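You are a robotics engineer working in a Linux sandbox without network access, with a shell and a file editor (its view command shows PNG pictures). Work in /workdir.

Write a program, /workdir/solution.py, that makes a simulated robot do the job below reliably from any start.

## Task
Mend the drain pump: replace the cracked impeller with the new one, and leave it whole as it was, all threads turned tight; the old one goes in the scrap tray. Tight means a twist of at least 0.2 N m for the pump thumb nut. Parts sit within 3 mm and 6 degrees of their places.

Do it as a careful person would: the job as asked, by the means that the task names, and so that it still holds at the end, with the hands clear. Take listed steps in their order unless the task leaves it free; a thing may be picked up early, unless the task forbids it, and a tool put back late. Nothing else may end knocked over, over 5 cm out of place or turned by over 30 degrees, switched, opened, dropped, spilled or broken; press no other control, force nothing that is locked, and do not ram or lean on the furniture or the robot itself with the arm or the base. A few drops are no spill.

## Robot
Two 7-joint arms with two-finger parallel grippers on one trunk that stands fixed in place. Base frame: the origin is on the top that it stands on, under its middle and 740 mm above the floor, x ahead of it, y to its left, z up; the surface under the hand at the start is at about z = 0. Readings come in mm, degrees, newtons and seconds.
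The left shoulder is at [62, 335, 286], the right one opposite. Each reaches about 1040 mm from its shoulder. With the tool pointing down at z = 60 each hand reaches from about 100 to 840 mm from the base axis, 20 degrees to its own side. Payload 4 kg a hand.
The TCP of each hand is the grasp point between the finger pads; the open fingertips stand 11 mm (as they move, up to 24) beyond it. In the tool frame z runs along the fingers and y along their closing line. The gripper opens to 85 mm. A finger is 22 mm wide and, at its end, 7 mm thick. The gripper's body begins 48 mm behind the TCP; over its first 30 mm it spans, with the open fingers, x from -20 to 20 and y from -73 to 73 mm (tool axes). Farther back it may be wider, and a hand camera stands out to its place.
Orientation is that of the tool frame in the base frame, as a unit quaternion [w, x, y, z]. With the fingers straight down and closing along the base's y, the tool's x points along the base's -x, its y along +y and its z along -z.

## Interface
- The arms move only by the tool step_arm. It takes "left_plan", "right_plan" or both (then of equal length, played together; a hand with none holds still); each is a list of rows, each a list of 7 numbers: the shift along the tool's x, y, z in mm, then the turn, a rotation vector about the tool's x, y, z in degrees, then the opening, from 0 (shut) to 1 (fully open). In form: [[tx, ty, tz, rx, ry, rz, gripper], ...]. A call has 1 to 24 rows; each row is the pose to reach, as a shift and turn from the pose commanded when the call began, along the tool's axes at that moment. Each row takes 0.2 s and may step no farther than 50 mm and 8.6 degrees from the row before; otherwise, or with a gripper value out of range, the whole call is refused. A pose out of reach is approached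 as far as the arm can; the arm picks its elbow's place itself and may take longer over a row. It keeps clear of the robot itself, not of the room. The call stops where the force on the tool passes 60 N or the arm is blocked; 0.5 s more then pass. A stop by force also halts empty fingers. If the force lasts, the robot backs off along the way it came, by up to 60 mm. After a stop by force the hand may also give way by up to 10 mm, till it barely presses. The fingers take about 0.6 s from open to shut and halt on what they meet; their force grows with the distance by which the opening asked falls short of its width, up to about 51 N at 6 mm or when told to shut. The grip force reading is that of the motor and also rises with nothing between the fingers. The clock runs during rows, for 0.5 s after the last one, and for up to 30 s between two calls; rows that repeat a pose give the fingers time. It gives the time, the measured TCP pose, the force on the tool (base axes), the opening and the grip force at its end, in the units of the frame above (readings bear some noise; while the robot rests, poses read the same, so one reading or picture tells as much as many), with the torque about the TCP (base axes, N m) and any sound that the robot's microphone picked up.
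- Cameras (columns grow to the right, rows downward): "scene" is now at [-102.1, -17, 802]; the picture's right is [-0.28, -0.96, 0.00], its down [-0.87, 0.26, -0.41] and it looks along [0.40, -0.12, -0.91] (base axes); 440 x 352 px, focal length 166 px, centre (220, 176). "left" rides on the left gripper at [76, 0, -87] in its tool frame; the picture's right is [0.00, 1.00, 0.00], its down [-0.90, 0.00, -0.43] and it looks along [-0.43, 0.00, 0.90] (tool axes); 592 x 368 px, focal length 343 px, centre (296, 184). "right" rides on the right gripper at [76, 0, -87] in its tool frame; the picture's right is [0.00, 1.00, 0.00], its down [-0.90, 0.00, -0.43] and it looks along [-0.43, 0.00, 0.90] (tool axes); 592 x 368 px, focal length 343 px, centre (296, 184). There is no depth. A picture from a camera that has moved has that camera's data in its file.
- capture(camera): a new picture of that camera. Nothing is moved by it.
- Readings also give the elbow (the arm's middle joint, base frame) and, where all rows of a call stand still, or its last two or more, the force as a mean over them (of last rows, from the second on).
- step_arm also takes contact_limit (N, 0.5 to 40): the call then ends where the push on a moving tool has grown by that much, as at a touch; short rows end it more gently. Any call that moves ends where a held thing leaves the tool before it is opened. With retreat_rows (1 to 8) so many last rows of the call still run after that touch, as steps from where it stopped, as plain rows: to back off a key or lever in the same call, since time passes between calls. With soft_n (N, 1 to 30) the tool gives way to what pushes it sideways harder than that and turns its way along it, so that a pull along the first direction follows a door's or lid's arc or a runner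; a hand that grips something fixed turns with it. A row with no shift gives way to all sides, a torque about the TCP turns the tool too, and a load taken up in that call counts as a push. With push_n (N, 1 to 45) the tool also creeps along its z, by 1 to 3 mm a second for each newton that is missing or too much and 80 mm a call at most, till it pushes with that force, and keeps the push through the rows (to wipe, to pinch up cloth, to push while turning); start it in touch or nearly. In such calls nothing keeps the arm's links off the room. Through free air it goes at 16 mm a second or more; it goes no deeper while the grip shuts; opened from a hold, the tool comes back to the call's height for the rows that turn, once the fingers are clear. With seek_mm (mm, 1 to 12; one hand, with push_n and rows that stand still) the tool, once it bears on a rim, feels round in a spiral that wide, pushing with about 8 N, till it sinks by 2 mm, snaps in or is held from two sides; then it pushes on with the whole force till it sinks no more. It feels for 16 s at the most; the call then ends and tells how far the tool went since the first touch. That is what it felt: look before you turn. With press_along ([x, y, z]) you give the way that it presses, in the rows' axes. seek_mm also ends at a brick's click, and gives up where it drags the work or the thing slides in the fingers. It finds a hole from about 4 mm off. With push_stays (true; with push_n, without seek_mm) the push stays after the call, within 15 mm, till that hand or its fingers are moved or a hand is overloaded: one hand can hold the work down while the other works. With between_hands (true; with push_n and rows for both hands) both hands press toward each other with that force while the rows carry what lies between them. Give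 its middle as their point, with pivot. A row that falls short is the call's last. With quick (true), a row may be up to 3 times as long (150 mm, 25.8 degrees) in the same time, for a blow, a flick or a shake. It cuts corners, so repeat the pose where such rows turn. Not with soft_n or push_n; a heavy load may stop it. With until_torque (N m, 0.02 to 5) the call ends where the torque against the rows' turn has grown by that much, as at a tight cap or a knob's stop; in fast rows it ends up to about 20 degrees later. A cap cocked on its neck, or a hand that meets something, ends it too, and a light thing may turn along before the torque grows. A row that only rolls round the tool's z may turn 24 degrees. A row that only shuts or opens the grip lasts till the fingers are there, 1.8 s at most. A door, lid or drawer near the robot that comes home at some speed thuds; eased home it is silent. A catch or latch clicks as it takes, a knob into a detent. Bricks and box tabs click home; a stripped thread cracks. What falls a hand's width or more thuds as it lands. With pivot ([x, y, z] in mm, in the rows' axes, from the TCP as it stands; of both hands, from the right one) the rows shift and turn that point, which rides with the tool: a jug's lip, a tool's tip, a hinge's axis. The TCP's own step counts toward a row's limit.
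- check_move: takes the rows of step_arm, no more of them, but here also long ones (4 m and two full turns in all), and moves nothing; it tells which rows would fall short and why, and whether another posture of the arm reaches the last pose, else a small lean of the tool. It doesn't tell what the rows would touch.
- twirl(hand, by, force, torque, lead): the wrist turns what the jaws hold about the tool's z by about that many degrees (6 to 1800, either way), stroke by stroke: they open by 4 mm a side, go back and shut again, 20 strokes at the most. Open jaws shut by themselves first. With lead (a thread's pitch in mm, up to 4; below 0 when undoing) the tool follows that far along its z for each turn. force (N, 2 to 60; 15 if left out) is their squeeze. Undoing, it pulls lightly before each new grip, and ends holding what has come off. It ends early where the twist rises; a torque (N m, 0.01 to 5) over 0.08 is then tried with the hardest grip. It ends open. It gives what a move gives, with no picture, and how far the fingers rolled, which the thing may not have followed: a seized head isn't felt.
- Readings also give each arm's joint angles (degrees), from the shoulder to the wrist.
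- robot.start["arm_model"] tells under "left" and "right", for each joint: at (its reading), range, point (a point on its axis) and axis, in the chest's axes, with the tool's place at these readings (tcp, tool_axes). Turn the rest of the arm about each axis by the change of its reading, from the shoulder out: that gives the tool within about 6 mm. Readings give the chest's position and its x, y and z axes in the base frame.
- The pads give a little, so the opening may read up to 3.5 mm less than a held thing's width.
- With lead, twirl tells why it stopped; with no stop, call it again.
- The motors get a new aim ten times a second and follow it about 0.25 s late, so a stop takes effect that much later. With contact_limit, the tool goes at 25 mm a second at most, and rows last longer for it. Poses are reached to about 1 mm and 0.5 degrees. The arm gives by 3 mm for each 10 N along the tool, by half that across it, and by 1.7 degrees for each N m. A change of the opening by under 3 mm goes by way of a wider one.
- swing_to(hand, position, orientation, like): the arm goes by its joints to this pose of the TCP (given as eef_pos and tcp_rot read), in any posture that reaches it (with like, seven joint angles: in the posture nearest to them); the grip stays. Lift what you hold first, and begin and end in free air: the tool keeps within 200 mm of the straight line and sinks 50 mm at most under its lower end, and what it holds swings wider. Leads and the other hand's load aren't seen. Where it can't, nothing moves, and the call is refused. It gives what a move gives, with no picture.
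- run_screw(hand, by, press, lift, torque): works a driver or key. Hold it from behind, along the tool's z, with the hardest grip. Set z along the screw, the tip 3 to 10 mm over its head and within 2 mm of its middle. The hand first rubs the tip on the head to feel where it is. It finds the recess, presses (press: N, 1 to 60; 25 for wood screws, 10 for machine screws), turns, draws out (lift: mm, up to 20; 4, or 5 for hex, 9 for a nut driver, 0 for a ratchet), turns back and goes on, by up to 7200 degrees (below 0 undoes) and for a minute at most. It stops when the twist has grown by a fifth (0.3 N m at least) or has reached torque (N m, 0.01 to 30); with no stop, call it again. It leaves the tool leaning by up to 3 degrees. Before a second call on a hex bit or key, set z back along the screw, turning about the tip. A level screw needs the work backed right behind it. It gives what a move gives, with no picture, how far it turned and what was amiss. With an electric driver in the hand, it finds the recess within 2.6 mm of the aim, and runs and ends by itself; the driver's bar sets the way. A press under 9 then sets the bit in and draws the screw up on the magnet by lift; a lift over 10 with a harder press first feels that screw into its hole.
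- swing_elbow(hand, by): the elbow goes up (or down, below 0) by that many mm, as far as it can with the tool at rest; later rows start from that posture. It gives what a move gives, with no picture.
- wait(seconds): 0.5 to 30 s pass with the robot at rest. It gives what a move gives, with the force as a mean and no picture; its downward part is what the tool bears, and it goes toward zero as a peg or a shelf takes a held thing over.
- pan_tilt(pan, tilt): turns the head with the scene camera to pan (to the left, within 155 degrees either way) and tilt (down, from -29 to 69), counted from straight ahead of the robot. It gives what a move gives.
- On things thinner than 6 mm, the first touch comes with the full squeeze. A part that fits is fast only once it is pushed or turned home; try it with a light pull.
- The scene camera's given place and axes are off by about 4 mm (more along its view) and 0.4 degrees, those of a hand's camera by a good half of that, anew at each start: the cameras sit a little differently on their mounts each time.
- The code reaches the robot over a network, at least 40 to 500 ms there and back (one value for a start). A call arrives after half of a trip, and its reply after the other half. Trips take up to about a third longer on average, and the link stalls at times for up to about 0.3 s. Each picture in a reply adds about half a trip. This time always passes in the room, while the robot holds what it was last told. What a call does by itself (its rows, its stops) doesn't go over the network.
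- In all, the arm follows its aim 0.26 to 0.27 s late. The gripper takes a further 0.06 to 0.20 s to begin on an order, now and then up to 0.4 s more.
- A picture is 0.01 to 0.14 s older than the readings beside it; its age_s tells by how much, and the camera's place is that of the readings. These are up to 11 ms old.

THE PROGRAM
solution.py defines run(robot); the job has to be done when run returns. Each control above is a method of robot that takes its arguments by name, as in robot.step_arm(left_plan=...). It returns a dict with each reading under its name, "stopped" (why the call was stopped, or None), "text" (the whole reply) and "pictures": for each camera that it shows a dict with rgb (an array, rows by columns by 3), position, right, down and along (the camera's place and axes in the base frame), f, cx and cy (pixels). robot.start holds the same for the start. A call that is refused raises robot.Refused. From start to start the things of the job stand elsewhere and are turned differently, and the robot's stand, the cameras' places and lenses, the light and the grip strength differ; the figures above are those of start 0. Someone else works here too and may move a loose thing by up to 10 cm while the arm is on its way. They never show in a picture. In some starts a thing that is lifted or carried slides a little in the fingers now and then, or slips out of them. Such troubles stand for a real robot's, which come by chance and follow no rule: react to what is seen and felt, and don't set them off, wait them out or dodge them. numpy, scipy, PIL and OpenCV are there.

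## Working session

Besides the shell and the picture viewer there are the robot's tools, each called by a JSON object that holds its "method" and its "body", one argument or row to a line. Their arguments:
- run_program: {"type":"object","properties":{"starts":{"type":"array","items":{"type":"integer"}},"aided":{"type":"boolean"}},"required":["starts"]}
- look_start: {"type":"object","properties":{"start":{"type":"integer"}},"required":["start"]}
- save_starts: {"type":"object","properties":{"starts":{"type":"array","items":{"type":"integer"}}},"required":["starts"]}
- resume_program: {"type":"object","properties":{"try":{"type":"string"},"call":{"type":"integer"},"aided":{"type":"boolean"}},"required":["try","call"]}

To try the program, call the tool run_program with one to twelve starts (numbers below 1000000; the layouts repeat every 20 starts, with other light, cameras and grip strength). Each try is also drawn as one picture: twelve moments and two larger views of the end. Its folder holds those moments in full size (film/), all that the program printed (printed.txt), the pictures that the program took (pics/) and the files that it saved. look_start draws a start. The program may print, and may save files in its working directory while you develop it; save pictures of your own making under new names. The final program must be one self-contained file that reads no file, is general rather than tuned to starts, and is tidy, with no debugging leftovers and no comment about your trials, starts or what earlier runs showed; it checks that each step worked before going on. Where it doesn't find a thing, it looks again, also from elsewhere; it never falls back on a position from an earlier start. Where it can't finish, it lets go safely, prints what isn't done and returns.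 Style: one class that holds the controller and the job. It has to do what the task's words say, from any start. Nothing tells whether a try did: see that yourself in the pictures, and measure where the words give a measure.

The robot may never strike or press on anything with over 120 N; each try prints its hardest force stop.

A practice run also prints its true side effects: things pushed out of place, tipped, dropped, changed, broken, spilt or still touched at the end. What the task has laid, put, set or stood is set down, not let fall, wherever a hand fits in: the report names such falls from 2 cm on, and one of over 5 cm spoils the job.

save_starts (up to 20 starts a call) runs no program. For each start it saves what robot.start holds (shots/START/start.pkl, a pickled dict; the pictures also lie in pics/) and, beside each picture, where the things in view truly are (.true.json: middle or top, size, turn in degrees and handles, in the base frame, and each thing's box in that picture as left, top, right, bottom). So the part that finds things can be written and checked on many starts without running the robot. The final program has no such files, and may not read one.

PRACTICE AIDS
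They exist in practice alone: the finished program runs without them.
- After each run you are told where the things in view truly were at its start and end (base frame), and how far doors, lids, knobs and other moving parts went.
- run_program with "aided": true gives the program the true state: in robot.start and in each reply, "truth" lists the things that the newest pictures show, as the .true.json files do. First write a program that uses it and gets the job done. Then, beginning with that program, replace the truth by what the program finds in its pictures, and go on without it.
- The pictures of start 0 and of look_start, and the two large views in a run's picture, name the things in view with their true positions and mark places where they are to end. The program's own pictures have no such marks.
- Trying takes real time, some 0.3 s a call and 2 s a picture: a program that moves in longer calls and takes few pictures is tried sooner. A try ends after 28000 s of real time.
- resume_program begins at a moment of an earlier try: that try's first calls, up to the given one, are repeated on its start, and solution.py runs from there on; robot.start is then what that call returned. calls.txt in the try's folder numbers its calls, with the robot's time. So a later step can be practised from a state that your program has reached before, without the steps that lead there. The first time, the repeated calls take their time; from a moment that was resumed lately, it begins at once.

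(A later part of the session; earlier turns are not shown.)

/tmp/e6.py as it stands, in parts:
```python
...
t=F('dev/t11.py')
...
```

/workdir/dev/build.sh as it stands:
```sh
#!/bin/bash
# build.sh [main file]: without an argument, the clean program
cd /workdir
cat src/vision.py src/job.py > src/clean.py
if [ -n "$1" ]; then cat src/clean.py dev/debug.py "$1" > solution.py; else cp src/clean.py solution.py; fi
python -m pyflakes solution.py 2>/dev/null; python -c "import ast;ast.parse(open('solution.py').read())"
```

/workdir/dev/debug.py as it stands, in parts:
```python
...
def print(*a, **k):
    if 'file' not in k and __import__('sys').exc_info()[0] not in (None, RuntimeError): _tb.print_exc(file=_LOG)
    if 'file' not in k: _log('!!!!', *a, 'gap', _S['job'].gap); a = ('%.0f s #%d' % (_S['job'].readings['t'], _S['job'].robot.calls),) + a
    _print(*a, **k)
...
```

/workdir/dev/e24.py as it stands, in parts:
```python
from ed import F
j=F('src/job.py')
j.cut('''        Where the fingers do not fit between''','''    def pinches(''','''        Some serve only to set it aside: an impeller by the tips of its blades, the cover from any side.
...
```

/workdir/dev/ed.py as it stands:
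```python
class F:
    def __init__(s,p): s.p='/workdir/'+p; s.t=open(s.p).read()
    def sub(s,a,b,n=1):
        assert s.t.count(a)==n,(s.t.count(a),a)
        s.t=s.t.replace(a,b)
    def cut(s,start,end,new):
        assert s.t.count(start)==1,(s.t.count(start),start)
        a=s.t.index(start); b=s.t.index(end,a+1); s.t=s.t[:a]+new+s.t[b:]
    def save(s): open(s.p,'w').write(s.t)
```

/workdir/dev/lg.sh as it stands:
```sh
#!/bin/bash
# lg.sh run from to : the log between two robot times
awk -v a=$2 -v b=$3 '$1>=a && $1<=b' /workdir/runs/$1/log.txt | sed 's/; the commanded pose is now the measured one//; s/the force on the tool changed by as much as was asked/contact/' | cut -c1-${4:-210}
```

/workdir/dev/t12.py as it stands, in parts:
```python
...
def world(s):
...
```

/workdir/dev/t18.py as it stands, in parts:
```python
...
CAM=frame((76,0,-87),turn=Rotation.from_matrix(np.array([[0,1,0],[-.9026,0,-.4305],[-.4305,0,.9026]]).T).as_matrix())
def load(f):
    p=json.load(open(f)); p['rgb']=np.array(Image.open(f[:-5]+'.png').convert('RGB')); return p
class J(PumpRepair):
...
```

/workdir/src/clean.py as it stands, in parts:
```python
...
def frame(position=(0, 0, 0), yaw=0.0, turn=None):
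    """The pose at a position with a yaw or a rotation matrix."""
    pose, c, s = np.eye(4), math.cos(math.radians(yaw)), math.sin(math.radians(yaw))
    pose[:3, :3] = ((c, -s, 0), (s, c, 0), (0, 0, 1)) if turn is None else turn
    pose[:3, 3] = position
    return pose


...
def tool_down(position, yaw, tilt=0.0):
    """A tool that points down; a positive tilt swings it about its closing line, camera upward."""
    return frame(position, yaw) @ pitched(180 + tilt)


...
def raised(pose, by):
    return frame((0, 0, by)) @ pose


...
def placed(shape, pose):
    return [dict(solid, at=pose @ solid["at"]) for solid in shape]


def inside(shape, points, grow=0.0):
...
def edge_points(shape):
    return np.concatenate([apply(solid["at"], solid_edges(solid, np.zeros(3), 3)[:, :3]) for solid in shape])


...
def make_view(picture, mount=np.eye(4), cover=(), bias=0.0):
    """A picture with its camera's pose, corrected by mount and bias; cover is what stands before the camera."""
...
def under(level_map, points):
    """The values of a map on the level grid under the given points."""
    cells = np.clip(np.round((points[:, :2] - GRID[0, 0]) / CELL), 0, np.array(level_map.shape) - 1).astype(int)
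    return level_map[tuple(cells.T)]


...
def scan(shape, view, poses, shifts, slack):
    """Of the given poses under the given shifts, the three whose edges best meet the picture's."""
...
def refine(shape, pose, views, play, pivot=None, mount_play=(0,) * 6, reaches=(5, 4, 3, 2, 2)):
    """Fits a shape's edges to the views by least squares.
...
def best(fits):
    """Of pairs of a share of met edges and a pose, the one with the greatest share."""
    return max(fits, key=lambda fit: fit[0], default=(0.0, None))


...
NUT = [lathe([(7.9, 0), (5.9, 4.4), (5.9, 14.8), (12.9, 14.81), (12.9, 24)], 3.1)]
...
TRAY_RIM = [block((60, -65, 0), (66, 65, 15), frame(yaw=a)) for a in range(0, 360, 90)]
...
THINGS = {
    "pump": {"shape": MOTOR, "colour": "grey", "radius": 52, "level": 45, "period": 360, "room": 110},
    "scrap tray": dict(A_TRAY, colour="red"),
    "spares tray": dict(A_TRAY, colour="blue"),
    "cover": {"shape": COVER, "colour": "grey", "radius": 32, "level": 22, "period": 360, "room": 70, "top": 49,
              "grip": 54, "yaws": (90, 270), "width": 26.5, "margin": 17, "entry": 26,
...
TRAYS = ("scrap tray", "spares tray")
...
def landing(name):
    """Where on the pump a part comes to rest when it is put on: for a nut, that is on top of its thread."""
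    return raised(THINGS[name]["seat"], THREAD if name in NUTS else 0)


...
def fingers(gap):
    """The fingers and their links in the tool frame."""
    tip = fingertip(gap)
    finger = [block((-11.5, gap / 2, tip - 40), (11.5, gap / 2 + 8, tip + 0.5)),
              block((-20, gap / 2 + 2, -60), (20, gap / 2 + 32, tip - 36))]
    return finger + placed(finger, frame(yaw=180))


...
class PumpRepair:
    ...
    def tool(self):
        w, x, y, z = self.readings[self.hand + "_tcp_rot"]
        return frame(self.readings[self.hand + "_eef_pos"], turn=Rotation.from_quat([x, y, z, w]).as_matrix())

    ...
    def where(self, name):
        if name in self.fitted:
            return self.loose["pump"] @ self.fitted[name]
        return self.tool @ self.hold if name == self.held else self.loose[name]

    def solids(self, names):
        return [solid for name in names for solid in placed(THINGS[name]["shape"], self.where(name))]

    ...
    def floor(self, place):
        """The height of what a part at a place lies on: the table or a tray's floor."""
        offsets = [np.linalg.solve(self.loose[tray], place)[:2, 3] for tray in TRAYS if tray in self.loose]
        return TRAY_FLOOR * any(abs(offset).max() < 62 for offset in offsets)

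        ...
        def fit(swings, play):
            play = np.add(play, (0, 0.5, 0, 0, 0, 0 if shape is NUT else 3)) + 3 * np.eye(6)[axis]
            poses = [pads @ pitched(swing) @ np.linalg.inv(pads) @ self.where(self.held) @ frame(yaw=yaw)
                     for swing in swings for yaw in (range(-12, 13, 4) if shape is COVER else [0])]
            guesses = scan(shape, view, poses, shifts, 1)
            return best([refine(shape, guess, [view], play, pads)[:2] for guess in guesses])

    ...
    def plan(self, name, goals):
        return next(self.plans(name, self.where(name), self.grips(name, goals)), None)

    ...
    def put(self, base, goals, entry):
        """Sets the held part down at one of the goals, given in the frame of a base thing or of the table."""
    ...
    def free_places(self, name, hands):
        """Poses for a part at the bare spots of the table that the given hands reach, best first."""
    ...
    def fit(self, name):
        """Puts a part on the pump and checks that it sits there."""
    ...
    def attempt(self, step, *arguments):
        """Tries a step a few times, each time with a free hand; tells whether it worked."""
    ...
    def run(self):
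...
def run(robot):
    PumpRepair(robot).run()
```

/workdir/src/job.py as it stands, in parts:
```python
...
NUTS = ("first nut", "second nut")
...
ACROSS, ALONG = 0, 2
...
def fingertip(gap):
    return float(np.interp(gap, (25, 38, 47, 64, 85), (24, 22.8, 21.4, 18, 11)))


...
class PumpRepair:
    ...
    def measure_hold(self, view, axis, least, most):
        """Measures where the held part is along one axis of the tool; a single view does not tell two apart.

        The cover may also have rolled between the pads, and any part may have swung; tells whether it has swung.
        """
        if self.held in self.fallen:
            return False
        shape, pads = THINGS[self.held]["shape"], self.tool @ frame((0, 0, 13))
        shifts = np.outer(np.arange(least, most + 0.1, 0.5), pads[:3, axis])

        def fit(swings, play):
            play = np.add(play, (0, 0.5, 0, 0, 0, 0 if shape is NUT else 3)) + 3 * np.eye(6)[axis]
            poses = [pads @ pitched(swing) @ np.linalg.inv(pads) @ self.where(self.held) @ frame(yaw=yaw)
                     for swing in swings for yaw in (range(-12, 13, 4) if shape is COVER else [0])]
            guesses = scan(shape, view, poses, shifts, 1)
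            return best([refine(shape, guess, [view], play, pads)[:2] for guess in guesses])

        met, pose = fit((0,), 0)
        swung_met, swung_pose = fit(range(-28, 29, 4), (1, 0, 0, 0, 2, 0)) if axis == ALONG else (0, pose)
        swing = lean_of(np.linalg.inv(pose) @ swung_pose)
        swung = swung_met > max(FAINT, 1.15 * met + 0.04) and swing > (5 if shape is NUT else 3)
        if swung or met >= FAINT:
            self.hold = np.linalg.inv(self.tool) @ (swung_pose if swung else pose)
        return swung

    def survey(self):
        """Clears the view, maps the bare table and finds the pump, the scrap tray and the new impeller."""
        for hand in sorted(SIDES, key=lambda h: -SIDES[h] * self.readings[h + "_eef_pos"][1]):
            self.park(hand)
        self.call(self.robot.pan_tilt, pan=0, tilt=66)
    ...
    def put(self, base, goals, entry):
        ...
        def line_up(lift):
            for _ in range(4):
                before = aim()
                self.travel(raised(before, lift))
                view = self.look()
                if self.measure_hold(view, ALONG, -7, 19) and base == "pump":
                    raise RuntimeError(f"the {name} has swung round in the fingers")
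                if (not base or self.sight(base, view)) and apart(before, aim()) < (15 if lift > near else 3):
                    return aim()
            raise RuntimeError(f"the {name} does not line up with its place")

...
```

```bash
cd /workdir; cat dev/t21.py; cat runs/03[45]_*/log.txt runs/04*/log.txt | grep -E "hold 2 (first|second) nut" | grep -oE "(SWUNG)? met [0-9.]+" | sort -k2 | uniq -c | head -24; cat runs/041_start112/pics/013_right.json | head -c 700
```

```text
"""offline: the cover's hold in all logged pictures"""
from t18 import *
def one(run):
    log=open(f'/workdir/runs/{run}/log.txt').read()
    st=pickle.load(open(sorted(glob.glob(f'/workdir/runs/{run}/state_*.pkl'))[-1],'rb'))
    fs=sorted(f for f in glob.glob(f'/workdir/runs/{run}/pics/*.json') if 'true' not in f and not f.split('/')[-1].startswith('000'))
    j=J.__new__(J); j.__dict__.update(st); j.held='cover'; j.fallen=set(); j.fitted={}; j.gap=26.3; out=[]
    for n,ax,x,y,z,yaw,tx,ty,tz,tyaw,tilt in re.findall(r'pic (\d+) hold (\d) cover.*\] \((\S+) (\S+) (\S+) y(\S+) l\S+\) TRUE \[(.*?), (.*?)\] z(\S+) yaw (\S+) tilt (\d+)',log):
        f=fs[int(n)-1]; j.hand=f.split('_')[-1][:-5]; p=load(f); m,b=j.mounts[j.hand]
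        j.tool=frame(np.negative(b))@make_view(p)['pose']@np.linalg.inv(CAM)
        v=make_view(p,m,placed(fingers(26.3),j.tool),b)
        if ax=='0': j.hold=np.linalg.inv(j.tool)@frame((float(x),float(y),float(z)),float(yaw))
        t0=time.process_time(); sw=j.measure_hold(v,int(ax),*((-3,3) if ax=='0' else (-7,19))); q=j.where('cover')
        out.append('%s%+.0f(%+.0f) z%+.0f%s'%('*'*(ax=='0'),wrap(yaw_of(q)-float(tyaw)),wrap(float(yaw)-float(tyaw)),q[2,3]-float(tz),' SW%.0f/%s'%(lean_of(q),tilt) if sw else ''))
    return run+' '+' | '.join(out)+' %.1fs'%(time.process_time()-t0)
if __name__=='__main__':
    from multiprocessing import Pool
    with Pool(2) as p:
        for o in p.imap(one,sys.argv[1:]): print(o,flush=True)
      1  met 0.33
      1  met 0.34
      1  met 0.35
      1  met 0.41
      1  met 0.44
      1  met 0.47
      2  met 0.49
      1  met 0.50
      1  met 0.51
      2  met 0.54
      2  met 0.55
      3  met 0.56
      6  met 0.57
      7  met 0.58
      4  met 0.59
      5  met 0.60
      3  met 0.61
      2  met 0.62
      5  met 0.63
      6  met 0.64
      9  met 0.65
      7  met 0.66
     10  met 0.67
     10  met 0.68
{"position": [213.0, 281.0, 364.3], "right": [0.9709, -0.2394, -0.0032], "down": [-0.2344, -0.9535, 0.1894], "along": [-0.0484, -0.1831, -0.982], "f": 343.2, "cx": 296.0, "cy": 184.0, "age_s": 0.026}
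```

```bash
cd /workdir/dev; cat > t22.py <<'E'
"""offline: a held nut, looked for where it was and deep in the hand"""
from t18 import *
def one(run):
    log=open(f'/workdir/runs/{run}/log.txt').read()
    st=pickle.load(open(sorted(glob.glob(f'/workdir/runs/{run}/state_*.pkl'))[-1],'rb'))
    fs=sorted(f for f in glob.glob(f'/workdir/runs/{run}/pics/*.json') if 'true' not in f and not f.split('/')[-1].startswith('000'))
    j=J.__new__(J); j.__dict__.update(st); j.held='first nut'; j.fallen=set(); j.fitted={}; j.gap=25.5; out=[]
    for n,ax,met,x,y,z,yaw,tz in re.findall(r'pic (\d+) hold (\d) \w+ nut.*met (\S+).*\] \((\S+) (\S+) (\S+) y(\S+) l\S+\) TRUE \[.*?\] z(\S+)',log):
        f=fs[int(n)-1]; j.hand=f.split('_')[-1][:-5]; p=load(f); m,b=j.mounts[j.hand]
        j.tool=frame(np.negative(b))@make_view(p)['pose']@np.linalg.inv(CAM)
        v=make_view(p,m,placed(fingers(25.5),j.tool),b)
        if ax=='0': j.hold=np.linalg.inv(j.tool)@frame((float(x),float(y),float(z)),float(yaw)); continue
        pads=j.tool@frame((0,0,13)); r=[]
        for lo,hi in ((-7,19),(-42,-7)):
            g=scan(NUT,v,[j.where(j.held)],np.outer(np.arange(lo,hi+.1,.5),pads[:3,2]),1)
            me,po=best([refine(NUT,q,[v],(0,.5,3,0,0,0),pads)[:2] for q in g]); r+=[me,(np.linalg.inv(j.tool)@po)[2,3]]
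        out.append((r[2]-r[0],run[4:],n,np.round(r,2)))
    return out
if __name__=='__main__':
    from multiprocessing import Pool
    with Pool(2) as p: out=sum(p.map(one,sys.argv[1:]),[])
    out.sort(key=lambda o:-o[0]); print(len(out))
    for o in out[:12]: print('%.2f'%o[0],*o[1:])
E
python t22.py $(cd ../runs; ls -d 034_start12[01267] 035_start1{23,28,30,34} 040_start1{35,36,39,41,46,49,53} 041*)
```

```text
159
0.44 start112 78 [ 0.2 26.6  0.6 -3.6]
0.41 start112 77 [ 0.2 26.5  0.6 -3.6]
0.37 start112 76 [ 0.2 30.1  0.6 -3.5]
-0.00 start124 27 [ 0.6 28.9  0.6 28.9]
-0.15 start149 16 [ 0.3 34.   0.2 22.8]
-0.18 start141 76 [ 0.4 32.9  0.2 21.7]
-0.19 start126 75 [ 0.4 33.9  0.2  3.4]
-0.20 start139 75 [ 0.4 33.6  0.2 22.3]
-0.22 start139 76 [ 0.4 33.4  0.2 22.3]
-0.24 start111 75 [ 0.5 33.4  0.2 -5.7]
-0.24 start149 68 [ 0.5 32.1  0.2 -5.3]
-0.24 start146 66 [ 0.5 32.5  0.2 21.1]
```

```bash
cd /workdir; for r in runs/03[45]_* runs/04*; do echo -n "${r:5} "; grep -E "hold [02] (first|second) nut" $r/log.txt | sed -E 's/.*hold ([02]).*\[ *(-?[0-9.]+) +(-?[0-9.]+) +(-?[0-9.]+) *\] \(.*/\1:\4/' | cut -c1-6 | tr '\n' ' '; echo; done
```

```text
034_start120 0:33.3 2:33.0 0:33.7 2:32.8 0:34.4 2:34.5 2:34.7 0:33.2 2:33.6 2:33.1 
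034_start121 0:33.2 2:33.2 0:33.2 2:32.8 0:31.4 2:29.4 2:30.7 2:30.1 0:33.5 2:33.3 2:32.7 0:33.3 2:35.4 2:34.0 0:32.2 2:33.8 2:33.7 0:33.5 2:33.2 2:32.7 
034_start122 0:33.1 2:31.5 0:33.1 2:32.9 0:32.5 2:32.1 2:30.9 0:32.8 2:33.9 2:32.2 
034_start123 
034_start126 0:33.1 2:34. 0:34.3 2:32.9 0:33.2 2:32.9 2:33.1 0:32.9 2:32.6 2:32.4 
034_start127 0:33.7 2:33.7 0:34.0 2:33.9 0:32.3 2:32.1 2:32.4 0:31.4 2:31.6 2:31.1 
035_start123 0:34.2 2:34.5 0:34.2 2:34.7 0:32.2 2:32.9 2:32.2 0:33.6 2:33.1 2:33.1 2:33.7 
035_start128 0:34.6 2:34.4 0:34.7 2:34.9 0:32.1 2:32.4 2:32.5 0:31.9 2:32.3 2:32.0 2:31.9 2:31.8 2:32.0 
035_start129 0:32.7 2:32.7 0:34.8 2:32.4 
035_start130 0:34. 2:33.9 0:33.9 2:33.5 0:32.5 2:32.8 2:31.9 0:33.6 2:33.8 2:33.6 
035_start133 0:33.3 2:33.8 0:33.4 2:32.7 
035_start134 0:33.6 2:32.9 0:33.4 2:33.1 0:32.6 2:33.0 2:32.9 0:32.3 2:32.4 2:32.6 
040_start135 0:34.3 2:34.5 2:34.6 0:34.3 2:33.9 2:33.9 0:31.1 2:31.6 2:30.6 0:32.5 2:33.0 2:33.1 
040_start136 0:33.6 2:33.6 2:32.4 0:34.2 2:34.1 2:34.2 0:32.9 2:33.2 2:33.4 0:31.8 2:31.8 2:32.1 
040_start138 0:34.3 2:32.9 2:33.2 0:32.8 2:30.9 2:31.2 
040_start139 0:33.8 2:35.3 2:34.5 0:34.4 2:35.5 2:35.1 0:31.9 2:31.9 2:31.6 0:33.9 2:33.8 2:33.7 
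040_start141 0:33.5 2:33.7 2:33.0 0:34.3 2:34.3 2:34.1 0:32.4 2:31.9 2:32.1 0:32.2 2:32.8 2:33.4 
040_start146 0:33.3 2:33.2 2:33.7 0:33.7 2:34.5 2:33.8 0:32.6 2:31.8 2:31.4 0:32. 2:32.3 2:32.2 
040_start149 0:33.4 2:33.2 2:33.8 0:32.9 2:32.0 2:32.2 0:31.6 2:32.4 2:31.9 2:32.0 0:31.7 2:30.9 2:31.6 
040_start153 0:33.7 2:32.4 2:33.6 0:34.8 2:31.6 2:33.4 0:32.8 2:32.9 2:32.2 0:32.6 2:32.9 2:32.2 
041_start111 0:33.2 2:33.4 2:32.7 0:33.6 2:33.4 2:33.3 0:32.2 2:31.7 2:32.1 0:33. 2:32.9 2:33.0 
041_start112 0:33.7 2:33.9 2:33.6 0:33. 2:31.9 2:32.0 0:32.1 2:32.2 2:32.1 0:33.1 2:30.9 2:32.7 2:32.0 0:21.6 2:21.6 2:21.6 0:31.6 2:31.6 2:31.6 0:33.4 2:34.2 2:33.4 2:33.8 
041_start124 0:33.5 2:34.0 2:34.1 0:33.8 2:28.5 2:28.8 0:32.5 2:32.9 2:32.8 0:32.2 2:33.1 2:32.5 
041_start138 0:32.8 2:32.4 2:32.1 0:33.3 2:33.0 2:33.6 0:37.2 2:36.9 2:37.2 2:37. 0:32.8 2:33.5 2:32.7 
```

```bash
cd /workdir/dev; cat > e25.py <<'E'
from ed import F
f=F('src/job.py')
f.sub('''        The cover may also have rolled between the pads, and any part may have swung; tells whether it has swung.
        """''','''        The cover may also have rolled between the pads, and any part may have swung; tells whether it has swung.
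        A nut that slides in too far ends caged behind the curled fingertips, and can only be let out on the table.
        """''')
f.sub('''            self.hold = np.linalg.inv(self.tool) @ (swung_pose if swung else pose)
        return swung
''','''            self.hold = np.linalg.inv(self.tool) @ (swung_pose if swung else pose)
        if shape is NUT and self.hold[2, 3] < fingertip(self.gap) - 4:
            self.hold = tool_down((0, 0, fingertip(self.gap)), 0)
            self.fallen.add(self.held)
            raise RuntimeError(f"the {self.held} has slid in behind the fingertips")
        return swung
''')
f.sub('''self.measure_hold(view, ALONG, -7, 19) and''','''self.measure_hold(view, ALONG, -42 if name in NUTS else -7, 19) and''')
f.save()
E
PYTHONPATH=. python e25.py; cat m_res.py; ls ../runs/041_start112/state*
```

```text
_VERBOSE = False
_CASES = {551: ('035_start133', 268, 3), 427: ('035_start133', 268, 3), 554.1: ('035_start129', 310, 5)}
_run = run
def run(robot):
    global _FROM, _CASE
    _CASE = min(_CASES, key=lambda t: abs(t - robot.start['t'])); _FROM = _CASES[_CASE][:2]
    _run(robot)
def _main(j):
    steps = [(j.survey,), *((j.take_off, n) for n in (*NUTS, 'cover')), (j.scrap, 'cracked impeller'), (j.fit, 'new impeller'), (j.fit, 'cover'), *((j.fasten, n) for n in NUTS)]
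    if _CASE == 551:
        j.fitted.pop('cover'); j.loose['cover'] = frame((470, 163, 0)); j.fallen.add('cover'); j.opening['left'] = 32
        print(j.attempt(lambda: j.stand_up('cover')))
        return
    for s in steps[_CASES[_CASE][2]:7]: print(s[1:], j.attempt(*s))
    j.attempt(j.park, j.hand)
../runs/041_start112/state_0000.pkl
../runs/041_start112/state_0025.pkl
../runs/041_start112/state_0170.pkl
../runs/041_start112/state_0297.pkl
../runs/041_start112/state_0322.pkl
../runs/041_start112/state_0348.pkl
../runs/041_start112/state_0404.pkl
../runs/041_start112/state_0429.pkl
../runs/041_start112/state_0596.pkl
../runs/041_start112/state_0880.pkl
```

```bash
cd /workdir; cat > dev/m_res.py <<'E'
_VERBOSE = False
_FROM = ('041_start112', 596)
def _main(j):
    name = 'second nut'
    j.loose['pump'] = frame((203, 207.4, 0), -77.5); j.loose.pop(name); j.held = name; j.opening[j.hand] = 0
    j.hold = tool_down((-1.38, -0.72, 33.1), 0)
    first = [True]
    def step():
        if first:
            first.pop(); j.put('pump', [landing(name) @ frame(yaw=y) for y in range(0, 360, 30)], 6)
        else: j.fit(name)
    print(j.attempt(step))
E
dev/build.sh dev/m_res.py
```

```text
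(no output)
```

{"method": "resume_program", "body": {
  "try": "041_start112",
  "call": 610,
  "aided": true
}}

```text
start 112: the program ran to its end; ended at 1061 s after 100 calls; force stops 0; side effects: none; picture: runs/042_start112/film.png
truly, at the start (base frame, mm): drain pump motor middle [211.0, 216.0, 42.0], turned -76.0 degrees; new impeller middle [196.0, 410.0, 9.0], turned -42.0 degrees; pump cover middle [196.0, 213.0, 82.0], turned -76.0 degrees; pump thumb nut middle [200.0, 263.0, 84.0], turned -76.0 degrees; pump thumb nut middle [223.0, 170.0, 84.0], turned -76.0 degrees; pmp scrap top [272.0, -23.0, 4.0], turned 134.0 degrees; scrap tray middle [272.0, -23.0, 7.0], turned 134.0 degrees; spares tray middle [321.0, 436.0, 7.0], turned -72.0 degrees; drain pump leaflet middle [623.0, 158.0, 133.0], turned -91.0 degrees; green glass cloth middle [303.0, 647.0, 22.0], its own corners [[358.0, 699.0, 7.0], [318.0, 600.0, 1.0], [367.0, 617.0, 32.0], [238.0, 773.0, 1.0]], 25% lying open; red tea towel middle [350.0, -323.0, 21.0], its own corners [[225.0, -327.0, 1.0], [316.0, -373.0, 1.0], [490.0, -273.0, 1.0], [380.0, -370.0, 23.0]], 19% lying open
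truly, at the end (base frame, mm): drain pump motor middle [203.0, 208.0, 42.0], turned -78.0 degrees; new impeller middle [203.0, 207.0, 69.0], turned -77.0 degrees; pump cover middle [187.0, 205.0, 82.0], turned -78.0 degrees; pump thumb nut middle [193.0, 255.0, 84.0], turned 146.0 degrees; pump thumb nut middle [213.0, 161.0, 90.0], turned -157.0 degrees; cracked impeller middle [273.0, -23.0, 13.0], turned -75.0 degrees; pmp scrap top [272.0, -23.0, 4.0], turned 134.0 degrees; scrap tray middle [272.0, -23.0, 7.0], turned 134.0 degrees; spares tray middle [321.0, 436.0, 7.0], turned -72.0 degrees; drain pump leaflet middle [623.0, 158.0, 133.0], turned -91.0 degrees
890 s #597 Trouble: the second nut has slid in behind the fingertips
1061 s #696 True
1061 s #696 END real 107 s, cpu 13 s, pics 24 calls 696
```

```bash
cd /workdir; dev/lg.sh 042_start112 880 1070 170 | grep -v "open (" | head -50
```

```text
 889.5  STEP () #596
 889.5  > put pump 6 right #596
 889.5  !!!! Trouble: the second nut has slid in behind the fingertips gap 25.9
 889.5  > free_the_hand right #597
 889.5    free place second nut [336. 138.]
 889.5    > put 0 right #597
 892.3      pic 2 hold 2 second nut  no fit [ 0.    0.   23.92] (335.1 137.1 128.6 y-107.7 l0.6) TRUE [334.0, 136.0] z156.0 yaw 57.0 tilt 1 0.0s
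 898.4      pic 3 hold 2 second nut  no fit [ 0.    0.   23.92] (335.8 137.8 15.9 y-107.2 l0.5) TRUE [336.0, 136.0] z43.0 yaw 58.0 tilt 1 0.0s
 900.3      #606 step_arm {'contact_limit': 5.0} [335.8, 138.9, 21.3] F [-0.5, -0.1, 0.7] T -0.03 gap 25.9 q [42, 55, -32, 85, 34, 50, -12] elb [322, -105, 529] ["stopped
 903.4      lower short 25.3 (335.8 138.9 21.3 y-107.7 l0.3)
 906.0  > stand_up second nut right #608
 906.0    > find second nut right #608
 913.1      #614 swing_elbow {'hand': 'right', 'by': 150} [334.4, 137.9, 263.0] F [0.1, -0.2, -0.6] T 0.03 gap 84.7 q [39, 35, -22, 70, -2, 75, 84] elb [251, -182, 633] [
 921.5      pic 6 examine second nut True met 0.69 of 36 [0.69 0.67 0.67 0.4 ] (328.4 163.8 12.6 y21.9 l88.9) lean 89 TRUE [340.0, 169.0] z-3.0 yaw -68.0 tilt 90 1.9s
 921.5    free place second nut [339. 105.]
 921.5    righting second nut ('left', '(356.0 174.9 27.7 y-158.1 l35.0)', 'camz -0.57', 25.6, '(372.0 -108.0 0.0 y-120.1 l0.0)', 'lean 0') 0.2s
 927.0    #620 swing_to {'hand': 'right'} [328.6, -218.8, 726.0] F [0.7, 0.2, 0.0] T 0.02 gap 84.7 q [23, -16, 1, 52, -1, 99, 2] elb [-43, -378, 692] 
 930.0    > calibrate left #620
 930.0      > find pump left #620
 930.0        #621 swing_to {'hand': 'left'} [284.8, 149.9, 260.1] F [-1.4, -0.5, 0.6] T 0.0 gap 85.2 q [30, 1, -8, 115, 0, 64, 1] elb [68, 333, 706] 
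 934.9        pic 7 spot pump True met 0.77 of 3 [0.75 0.74] (200.8 205.8 5.7 y-78.0 l0.0) TRUE [203.0, 208.0] z0.0 yaw -78.0 tilt 0 0.5s
 939.2      pic 8 spot pump True met 0.73 of 3 [0.6  0.57] (199.2 206.8 5.4 y-77.7 l0.0) TRUE [203.0, 208.0] z0.0 yaw -78.0 tilt 0 0.5s
 941.1      pic 9 spot pump True met 0.71 of 3 [0.51 0.47] (199.1 206.7 5.8 y-77.8 l0.0) TRUE [203.0, 208.0] z0.0 yaw -78.0 tilt 0 0.5s
 945.3      pic 10 spot pump True met 0.71 of 3 [0.65 0.56] (203.3 204.8 5.8 y-78.0 l0.0) TRUE [203.0, 208.0] z0.0 yaw -78.0 tilt 0 0.5s
 948.9      pic 11 spot pump True met 0.68 of 3 [0.52 0.48] (205.4 208.5 6.1 y-77.9 l0.0) TRUE [203.0, 208.0] z0.0 yaw -78.0 tilt 0 0.5s
 951.0      pic 12 spot pump True met 0.73 of 3 [0.7  0.67] (205.5 208.3 7.1 y-77.9 l0.0) TRUE [203.0, 208.0] z0.0 yaw -78.0 tilt 0 0.5s
 951.0    mount [-1.35  0.73  7.    0.25 -0.09 -0.23] bias [-0.48 -0.01  0.  ] met 0.70 (202.7 207.5 0.0 y-77.6 l0.0) TRUE [203.0, 208.0] z0.0 yaw -78.0 tilt 0
 967.0    lower short 1.1 (355.7 175.6 28.8 y-158.2 l35.0)
 968.3    pic 13 hold 0 second nut  no fit [-15.17   0.8   30.36] (328.4 163.8 12.6 y21.9 l88.9) TRUE [340.0, 170.0] z-3.0 yaw -68.0 tilt 90 0.0s
 970.1    > put 0 left #644
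 980.2      #649 swing_elbow {'hand': 'left', 'by': 150} [381.9, -95.3, 160.8] F [0.3, -0.3, -0.5] T -0.01 gap 25.1 q [18, 45, -10, 96, -56, 60, 133] elb [344, 243, 581] 
 983.1      pic 14 hold 2 second nut  no fit [-15.17   0.8   30.36] (373.5 -108.4 130.6 y-120.0 l0.1) TRUE [374.0, -109.0] z132.0 yaw 166.0 tilt 1 0.0s
 989.2      pic 15 hold 2 second nut  no fit [-15.17   0.8   30.36] (372.4 -107.7 16.2 y-120.4 l0.2) TRUE [373.0, -108.0] z17.0 yaw 165.0 tilt 1 0.0s
 991.9      #657 step_arm {'contact_limit': 5.0} [380.5, -94.3, 29.3] F [0.5, 0.2, 0.7] T -0.02 gap 25.1 q [17, 61, -12, 96, -61, 52, 147] elb [412, 225, 493] ["stopped i
 995.0      lower short 27.2 (380.5 -94.3 29.3 y59.9 l54.0)
 998.0    > find second nut left #659
1015.0      pic 18 spot scrap tray True met 0.87 of 3 [0.61 0.61] (271.2 -23.5 0.0 y44.2 l0.0) TRUE [272.0, -23.0] z0.0 yaw 134.0 tilt 0 0.4s
1015.0      pic 18 examine second nut True no fit (372.5 -108.1 0.0 y96.0 l0.0) lean 0 TRUE [373.0, -108.0] z0.0 yaw 165.0 tilt 0 1.1s
1015.0  > fit second nut left #669
1015.0    > pick second nut left #669
1020.0      #671 swing_to {'hand': 'left'} [326.6, 220.7, 726.4] F [0.0, 0.1, -0.1] T 0.0 gap 84.9 q [23, -16, 1, 52, -1, 99, 2] elb [-45, 380, 689] 
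1023.0      #672 swing_to {'hand': 'right'} [372.6, -108.0, 258.9] F [0.7, 0.5, 0.7] T 0.02 gap 84.7 q [34, 13, -2, 100, 1, 66, 0] elb [142, -283, 693] 
1031.8      pic 19 spot scrap tray True met 0.59 of 6 [0.5  0.44 0.42 0.42] (271.9 -27.0 0.0 y44.1 l0.0) TRUE [272.0, -23.0] z0.0 yaw 134.0 tilt 0 0.8s
1031.8      pic 19 spot second nut True met 0.91 of 1 [] (372.8 -107.7 0.0 y96.0 l0.0) TRUE [373.0, -108.0] z0.0 yaw 165.0 tilt 0 0.1s
1036.0      pic 20 spot scrap tray False met 0.30 of 3 [0.25 0.25] (271.9 -27.0 0.0 y44.1 l0.0) TRUE [272.0, -23.0] z0.0 yaw 134.0 tilt 0 0.2s
1036.0      pic 20 spot second nut True met 0.85 of 2 [0.84] (372.7 -107.8 0.0 y96.0 l0.0) TRUE [373.0, -108.0] z0.0 yaw 165.0 tilt 0 0.1s
1041.9      pic 21 hold 0 second nut  met 0.67 of 1 [] [-0.72  0.17 32.3 ] (372.8 -108.1 0.0 y96.0 l0.0) TRUE [373.0, -108.0] z0.0 yaw 166.0 tilt 1 0.0s
1043.8    > put pump 6 right #684
1048.3      pic 22 hold 2 second nut  met 0.69 of 4 [0.69 0.64 0.59] [-0.72  0.14 32.55] (211.5 161.5 131.2 y132.2 l0.1) TRUE [212.0, 162.0] z132.0 yaw -158.0 tilt 0 0.2s
1048.3      pic 22 spot pump True met 0.69 of 3 [0.57 0.48] (202.8 207.7 0.0 y-77.6 l0.0) TRUE [203.0, 208.0] z0.0 yaw -78.0 tilt 0 0.4s
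```

```bash
cd /workdir; nproc; grep -E "> find|!!!!" runs/041_start1{38,11,24}/log.txt | cut -c1-120; cat dev/t12.py | head -60
```

```text
2
runs/041_start138/log.txt:  19.8      > find pump left #6
runs/041_start138/log.txt: 622.9        > find first nut left #380
runs/041_start138/log.txt:1099.0  !!!! The pump is mended. gap 31.9
runs/041_start138/log.txt:1099.0  !!!! END real 901 s, cpu 59 s, pics 85 calls 691 gap 31.9
runs/041_start111/log.txt:  18.7      > find pump left #6
runs/041_start111/log.txt: 511.7        > find pump right #300
runs/041_start111/log.txt:1092.2  !!!! The pump is mended. gap 31.6
runs/041_start111/log.txt:1092.2  !!!! END real 879 s, cpu 70 s, pics 84 calls 662 gap 31.6
runs/041_start124/log.txt:  20.0      > find pump left #6
runs/041_start124/log.txt:1021.3  !!!! The pump is mended. gap 31.9
runs/041_start124/log.txt:1021.3  !!!! END real 853 s, cpu 52 s, pics 79 calls 633 gap 31.9
from t5 import *
import pickle,sys,time,types
def world(s):
    r=pickle.load(open(f'/workdir/shots/{s}/start.pkl','rb')); truth={x['name']:x for c in ('scene','left','right') for x in json.load(open(f'/workdir/shots/{s}/pics/000_{c}.true.json'))['things']}
    runs=sorted(glob.glob(f'/workdir/runs/0??_start{s}'))
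    P=[p for run in runs if int(run.split('/')[-1][:3])>=16 for p in load(run.split('/')[-1])[1:2] if 'scene' in p['name'] and int(p['name'][:3])<20]
    j=PumpRepair(types.SimpleNamespace(start=r))
    j.free,j.to_edge,j.to_wall=map_table(make_view(P[-1] if P else r['pictures']['scene'])); j.bench=(j.to_edge>25)&(GRID[...,0]>70)
    for n,tn in (("pump",'drain pump motor'), ("scrap tray",'scrap tray'), ("new impeller",'new impeller')):
        if tn not in truth: return None
        j.loose[n]=frame((*truth[tn]['centre'][:2],0),truth[tn]['yaw'])
    j.hand=j.best_hand(j.loose['pump'][:3,3])
    return j
def one(a):
    s,name,lean,seed=a; spin=None
    if not isinstance(lean,int): spin=180-math.degrees(math.atan2(-lean[1],-lean[0])); lean=round(math.degrees(math.acos(-lean[2])))
    j=world(s)
    if j is None: return None
    rng=np.random.default_rng(seed+100*s); th=THINGS[name]
    j.fitted.pop(name,None); j.fallen.add(name); j.loose.pop(name,None)
    while True:
        p=resting(th['shape'],frame(j.loose['pump'][:3,3]+(*rng.normal(0,100,2),0),rng.uniform(0,360))@pitched(lean)@frame(yaw=rng.uniform(0,360) if spin is None else spin))
        pts=edge_points(placed(th['shape'],p))
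        if not inside(j.solids({*j.loose,*j.fitted}),pts,1).any() and under(j.bench,pts).all() and np.hypot(*pts[:,:2].T).min()>60: break
    j.loose[name]=p; t=time.time(); out='%2d %-12s %3d at %4.0f %4.0f pump %3.0f wall %3.0f:'%(s,name,lean,*p[:2,3],apart(p,j.loose['pump']),under(j.to_edge,p[None,:3,3])[0])
    tl=lambda T:math.degrees(math.atan2(T[2,0],-T[2,2]))
    for k in range(5):
        m=j.righting(name)
        if not m: out+=' NONE'; break
        h,aim,w,goal=m; rel=goal@np.linalg.inv(j.loose[name])@aim
        out+=' [%s w%.0f t%.0f r%.0f > t%.0f r%.0f l%.0f]'%(h[0],w,tl(aim),j.roll(h,aim),tl(rel),j.roll(h,rel),lean_of(goal))
        j.loose[name]=goal; j.hand=h
        if lean_of(goal)<=th['steady']+1: break
    else: out+=' LOOP'
    print(out,'%.0fs'%(time.time()-t),flush=True)
if __name__=='__main__':
    from multiprocessing import Pool
    cases=[(s,n,l,k) for s in eval(sys.argv[1]) for k,(n,l) in enumerate(eval(sys.argv[2]))]
    with Pool(2) as p: p.map(one,cases,1)
```

```bash
cd /workdir/dev; cat > t23.py <<'E'
"""offline: can a part that was moved by up to 100 mm still be taken?"""
from t12 import *
def one(s):
    j=world(s)
    if j is None: return f'{s} no truth'
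    truth={x['name']:x for c in ('scene','left','right') for x in json.load(open(f'/workdir/shots/{s}/pics/000_{c}.true.json'))['things']}
    if 'spares tray' in truth: j.loose['spares tray']=frame((*truth['spares tray']['centre'][:2],0),truth['spares tray']['yaw'])
    j.loose['new impeller']=raised(j.loose['new impeller'],j.floor(j.loose['new impeller']))
    rng=np.random.default_rng(s); out='%2d'%s
    for n in (*NUTS,'cover'):
        j.fitted.pop(n); j.loose[n]=j.free_places(n,{j.hand})[0]@frame(yaw=rng.uniform(0,360))
    j.fitted.pop('cracked impeller')
    for n in ('new impeller','cover',*NUTS):
        home=j.loose.pop(n); th=THINGS[n]; bad=[]; ind=0; N=0
        for k in range(400):
            if N==30: break
            a=rng.uniform(0,6.3); d=rng.uniform(40,100); p=frame(home[:3,3]+(d*math.cos(a),d*math.sin(a),0),rng.uniform(0,360)); p[2,3]=j.floor(p)
            pts=edge_points(placed(th['shape'],p)); rims=[x for t in TRAYS if t in j.loose for x in placed(TRAY_RIM,j.loose[t])]
            if inside(j.solids({*j.loose,*j.fitted})+rims,pts,8).any() or not under(j.bench,pts).all() or under(j.to_pillar,pts).min()<75: continue
            N+=1; j.loose[n]=p
            goals=[j.loose['pump']@landing(n)@frame(yaw=y) for y in range(0,360,th['period'])]
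            if not j.plan(n,goals):
                ind+=1
                if not j.plan(n,[]): bad.append('(%.0f %.0f w%.0f p%.0f)'%(*p[:2,3],under(j.to_edge,p[None,:3,3])[0],under(j.to_pillar,p[None,:3,3])[0]))
            del j.loose[n]
        j.fitted[n]=th['seat']; out+=' | %s %d/%d/%d %s'%(n[:5],len(bad),ind,N,''.join(bad[:3]))
    return out
if __name__=='__main__':
    from multiprocessing import Pool
    with Pool(2) as p:
        for o in p.imap(one,eval(sys.argv[1])): print(o,flush=True)
E
./build.sh; timeout 560 python t23.py "range(20)" 2>&1 | cut -c1-260
```

```text
 0 | new i 0/1/30  | cover 0/0/30  | first 0/0/30  | secon 0/0/30 
 1 | new i 0/0/30  | cover 0/0/30  | first 0/0/30  | secon 0/0/30 
 2 | new i 0/0/30  | cover 0/0/30  | first 0/0/30  | secon 0/0/30 
 3 | new i 0/0/30  | cover 0/0/30  | first 0/0/30  | secon 0/0/30 
 4 | new i 0/0/30  | cover 0/0/30  | first 0/0/30  | secon 0/0/30 
 5 | new i 0/2/30  | cover 0/0/30  | first 0/0/30  | secon 0/0/30 
 6 | new i 0/0/30  | cover 0/0/30  | first 0/0/30  | secon 0/0/30 
 7 | new i 0/0/30  | cover 0/0/30  | first 0/0/30  | secon 0/0/30 
 8 | new i 0/0/30  | cover 0/1/30  | first 0/0/30  | secon 0/0/30 
 9 | new i 0/0/30  | cover 0/0/30  | first 0/0/30  | secon 0/0/30 
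10 | new i 0/0/30  | cover 0/0/30  | first 0/0/30  | secon 0/0/30 
11 | new i 0/0/30  | cover 0/0/30  | first 0/0/30  | secon 0/0/30 
12 | new i 2/19/30 (131 429 w398 p120)(127 410 w414 p102) | cover 0/0/30  | first 0/0/30  | secon 0/0/30 
13 | new i 0/0/30  | cover 0/0/30  | first 0/0/30  | secon 0/0/30 
14 | new i 0/0/30  | cover 0/0/30  | first 0/0/30  | secon 0/0/30 
15 | new i 0/0/30  | cover 0/0/27  | first 0/0/30  | secon 0/0/30 
16 | new i 0/0/30  | cover 0/0/30  | first 0/0/30  | secon 0/0/30 
17 | new i 0/2/30  | cover 0/0/30  | first 0/0/30  | secon 0/0/30 
18 | new i 0/0/30  | cover 0/0/30  | first 0/0/30  | secon 0/0/30 
19 | new i 0/0/30  | cover 0/0/30  | first 0/0/30  | secon 0/0/30 
```

```bash
cd /workdir; dev/build.sh; cp src/job.py old/job_043.py; cp solution.py old/solution_043.py; awk 'length>120' solution.py | wc -l; grep -nE "open\(|truth|pickle|import |print\(" solution.py | grep -v in_the_open; python - <<'E'
import ast,re,collections
src=open('/workdir/solution.py').read(); t=ast.parse(src)
names=[n.name for n in ast.walk(t) if isinstance(n,(ast.FunctionDef,ast.ClassDef))]+[x.id for n in t.body if isinstance(n,ast.Assign) for g in n.targets for x in ast.walk(g) if isinstance(x,ast.Name)]
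print([n for n in set(names) if len(re.findall(r'\b'+n+r'\b',src))<2])
for f in ast.walk(t):
    if isinstance(f,ast.FunctionDef):
        st={x.id for x in ast.walk(f) if isinstance(x,ast.Name) and isinstance(x.ctx,ast.Store)}|{a.arg for a in f.args.args}
        ld={x.id for x in ast.walk(f) if isinstance(x,ast.Name) and isinstance(x.ctx,ast.Load)}
        if st-ld-{'_','self'}: print(f.name,st-ld-{'_','self'})
E
```

```text
0
6:import itertools
7:import math
9:import cv2
10:import numpy as np
11:from scipy.ndimage import grey_closing
12:from scipy.spatial.transform import Rotation
1453:                print(f"Trouble: {trouble}")
1467:        print("Not done: " + "; ".join(step[0] for step in steps) if steps else "The pump is mended.")
['__init__']
scan {'merit'}
```

{"method": "run_program", "body": {
  "starts": [205,217,203,212]
}}

```text
start 205: the program ran to its end; ended at 1119 s after 638 calls; force stops 0; side effects: none; picture: runs/043_start205/film.png
truly, at the start (base frame, mm): drain pump motor middle [245.0, 14.0, 42.0], turned -90.0 degrees; new impeller middle [137.0, 82.0, 9.0], turned 53.0 degrees; pump cover middle [229.0, 14.0, 82.0], turned -90.0 degrees; pump thumb nut middle [245.0, 62.0, 84.0], turned -90.0 degrees; pump thumb nut middle [245.0, -34.0, 84.0], turned -90.0 degrees; pmp scrap top [215.0, -250.0, 4.0], turned -114.0 degrees; drain pump leaflet middle [515.0, 14.0, 133.0], turned -90.0 degrees; spares tray middle [232.0, 256.0, 7.0], turned -73.0 degrees; scrap tray middle [215.0, -250.0, 7.0], turned -114.0 degrees
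truly, at the end (base frame, mm): drain pump motor middle [237.0, 10.0, 42.0], turned -82.0 degrees; new impeller middle [237.0, 11.0, 69.0], turned 8.0 degrees; pump cover middle [222.0, 9.0, 82.0], turned -82.0 degrees; pump thumb nut middle [230.0, 58.0, 84.0], turned 2.0 degrees; pump thumb nut middle [244.0, -37.0, 84.0], turned -25.0 degrees; cracked impeller middle [215.0, -249.0, 13.0], turned -114.0 degrees; pmp scrap top [215.0, -250.0, 4.0], turned -114.0 degrees
The pump is mended.

start 217: the program ran to its end; ended at 1171 s after 659 calls; force stops 0; side effects: none; picture: runs/043_start217/film.png
truly, at the start (base frame, mm): drain pump motor middle [215.0, -57.0, 42.0], turned -132.0 degrees; new impeller middle [262.0, 350.0, 9.0], turned 101.0 degrees; pump cover middle [203.0, -47.0, 82.0], turned -132.0 degrees; pump thumb nut middle [182.0, -93.0, 84.0], turned -132.0 degrees; pmp scrap top [338.0, -229.0, 4.0], turned -103.0 degrees; scrap tray middle [338.0, -229.0, 7.0], turned -103.0 degrees; red tea towel middle [350.0, -465.0, 21.0], its own corners [[225.0, -469.0, 1.0], [316.0, -515.0, 1.0], [490.0, -414.0, 1.0], [380.0, -511.0, 23.0]], 19% lying open; drain pump leaflet middle [581.0, 21.0, 133.0], turned -94.0 degrees; spares tray middle [280.0, 221.0, 7.0], turned -75.0 degrees
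truly, at the end (base frame, mm): drain pump motor middle [219.0, -50.0, 42.0], turned -128.0 degrees; pump cover middle [207.0, -40.0, 82.0], turned -129.0 degrees; pump thumb nut middle [249.0, -13.0, 84.0], turned -11.0 degrees; pump thumb nut middle [189.0, -88.0, 84.0], turned 4.0 degrees; cracked impeller middle [338.0, -227.0, 13.0], turned -103.0 degrees; pmp scrap top [338.0, -229.0, 4.0], turned -103.0 degrees
The pump is mended.

start 203: the program ran to its end; ended at 947 s after 648 calls; force stops 0; side effects: none; picture: runs/043_start203/film.png
truly, at the start (base frame, mm): drain pump motor middle [209.0, -111.0, 42.0], turned -123.0 degrees; new impeller middle [295.0, 172.0, 13.0], turned -81.0 degrees; pump cover middle [196.0, -103.0, 82.0], turned -123.0 degrees; pump thumb nut middle [236.0, -71.0, 84.0], turned -123.0 degrees; pump thumb nut middle [183.0, -152.0, 84.0], turned -123.0 degrees; pmp scrap top [316.0, -279.0, 4.0], turned -80.0 degrees; drain pump leaflet middle [578.0, -30.0, 133.0], turned -93.0 degrees; red tea towel middle [350.0, -535.0, 21.0], its own corners [[225.0, -539.0, 1.0], [316.0, -585.0, 1.0], [490.0, -485.0, 1.0], [380.0, -582.0, 23.0]], 19% lying open; scrap tray middle [316.0, -279.0, 7.0], turned -80.0 degrees; spares tray middle [290.0, 202.0, 7.0], turned -59.0 degrees
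truly, at the end (base frame, mm): drain pump motor middle [212.0, -106.0, 42.0], turned -122.0 degrees; new impeller middle [212.0, -106.0, 69.0], turned -123.0 degrees; pump cover middle [199.0, -98.0, 82.0], turned -122.0 degrees; pump thumb nut middle [237.0, -65.0, 84.0], turned -18.0 degrees; pump thumb nut middle [186.0, -147.0, 84.0], turned -21.0 degrees; cracked impeller middle [316.0, -279.0, 13.0], turned -109.0 degrees; pmp scrap top [316.0, -279.0, 4.0], turned -80.0 degrees
The pump is mended.

start 212: the program ran to its end; ended at 1106 s after 689 calls; force stops 0; side effects: none; picture: runs/043_start212/film.png
truly, at the start (base frame, mm): drain pump motor middle [211.0, 216.0, 42.0], turned -76.0 degrees; new impeller middle [196.0, 410.0, 9.0], turned -42.0 degrees; pump cover middle [196.0, 213.0, 82.0], turned -76.0 degrees; pump thumb nut middle [200.0, 263.0, 84.0], turned -76.0 degrees; pump thumb nut middle [223.0, 170.0, 84.0], turned -76.0 degrees; pmp scrap top [272.0, -23.0, 4.0], turned 134.0 degrees; spares tray middle [321.0, 436.0, 7.0], turned -72.0 degrees; green glass cloth middle [303.0, 647.0, 22.0], its own corners [[358.0, 699.0, 7.0], [318.0, 600.0, 1.0], [367.0, 617.0, 32.0], [238.0, 773.0, 1.0]], 25% lying open; scrap tray middle [272.0, -23.0, 7.0], turned 134.0 degrees; drain pump leaflet middle [623.0, 158.0, 133.0], turned -91.0 degrees
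truly, at the end (base frame, mm): drain pump motor middle [213.0, 220.0, 42.0], turned -80.0 degrees; pump cover middle [198.0, 218.0, 82.0], turned -80.0 degrees; pump thumb nut middle [205.0, 267.0, 84.0], turned 149.0 degrees; pump thumb nut middle [221.0, 172.0, 84.0], turned 31.0 degrees; cracked impeller middle [272.0, -22.0, 13.0], turned -76.0 degrees; pmp scrap top [272.0, -23.0, 4.0], turned 134.0 degrees
The pump is mended.
```

```bash
cd /workdir; cmp solution.py old/solution_043.py && echo same; ls runs | tail -4; ls runs/043_start217 runs/043_start217/film; ls runs/043_start217/pics/*.png | wc -l
```

```text
same
043_start203
043_start205
043_start212
043_start217
runs/043_start217:
calls.txt
film
film.png
pics
printed.txt
solution.py

runs/043_start217/film:
00_0s.png
01_42s.png
02_92s.png
03_134s.png
04_189s.png
05_266s.png
06_416s.png
07_579s.png
08_714s.png
09_836s.png
10_1035s.png
11_1171s.png
89
```

View /workdir/runs/043_start217/film.png

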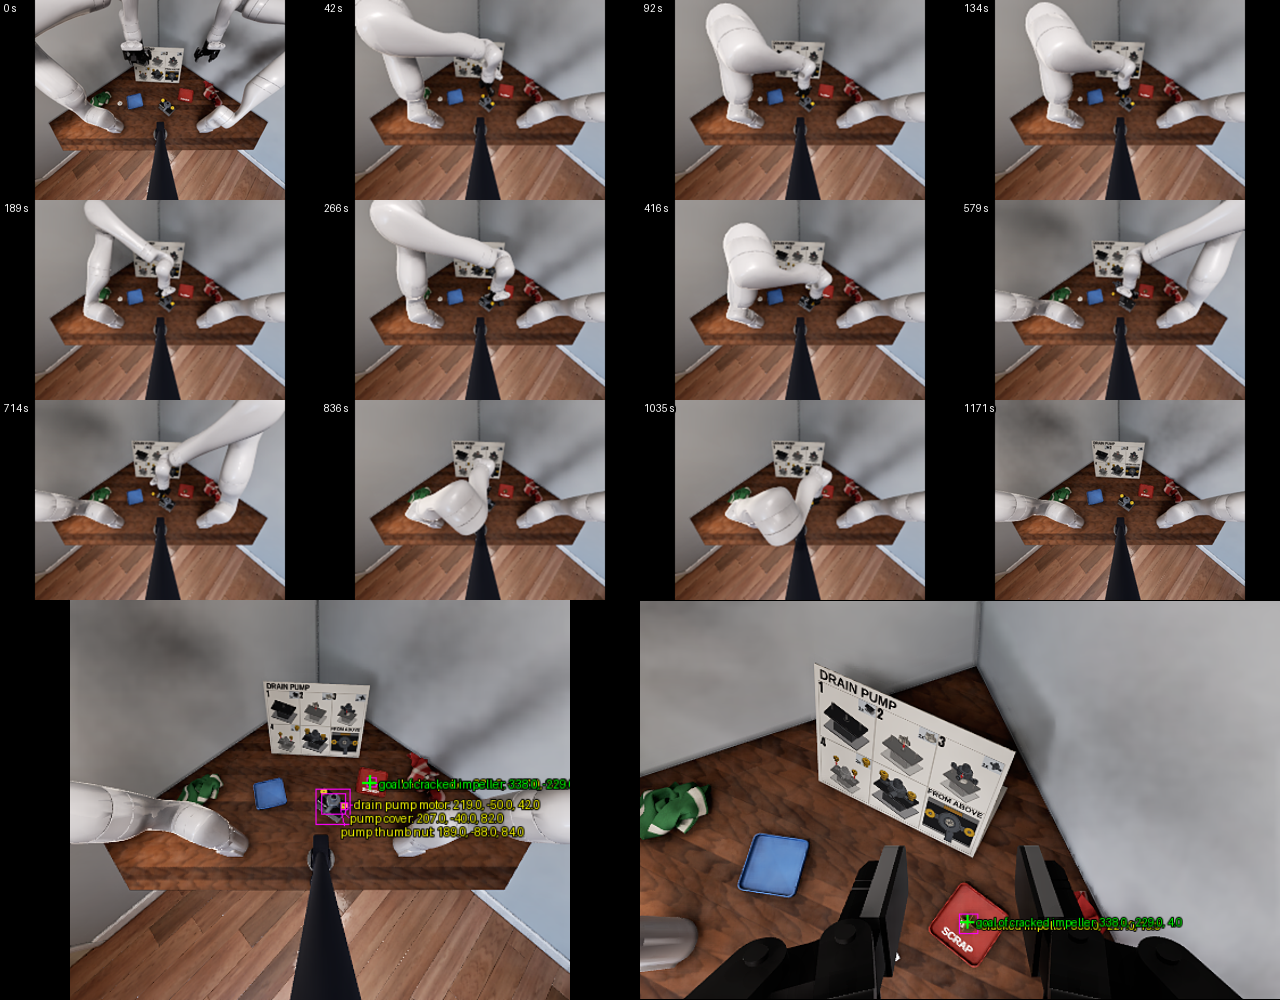

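```bash
cd /workdir; cat > dev/sheet.py <<'E'
"""sheet.py out run from to [run from to ...]: the program's pictures by index, small"""
import sys,glob,cv2,numpy as np
rows=[]; a=sys.argv[2:]
for run,lo,hi in zip(a[::3],a[1::3],a[2::3]):
    fs=sorted(glob.glob(f'/workdir/runs/{run}/pics/*.png')); n=len(fs)
    for f in fs[n+int(lo):n+int(hi)]:
        im=cv2.resize(cv2.imread(f),(296,184)); cv2.putText(im,run[-3:]+' '+f.split('/')[-1][:-4],(4,16),0,.5,(0,255,0),1); rows.append(im)
while len(rows)%6: rows.append(rows[0]*0)
cv2.imwrite(sys.argv[1],np.vstack([np.hstack(rows[i:i+6]) for i in range(0,len(rows),6)]))
E
python dev/sheet.py pics/s043.png 043_start217 -42 -30 043_start212 -42 -30
```

```text
(no output)
```

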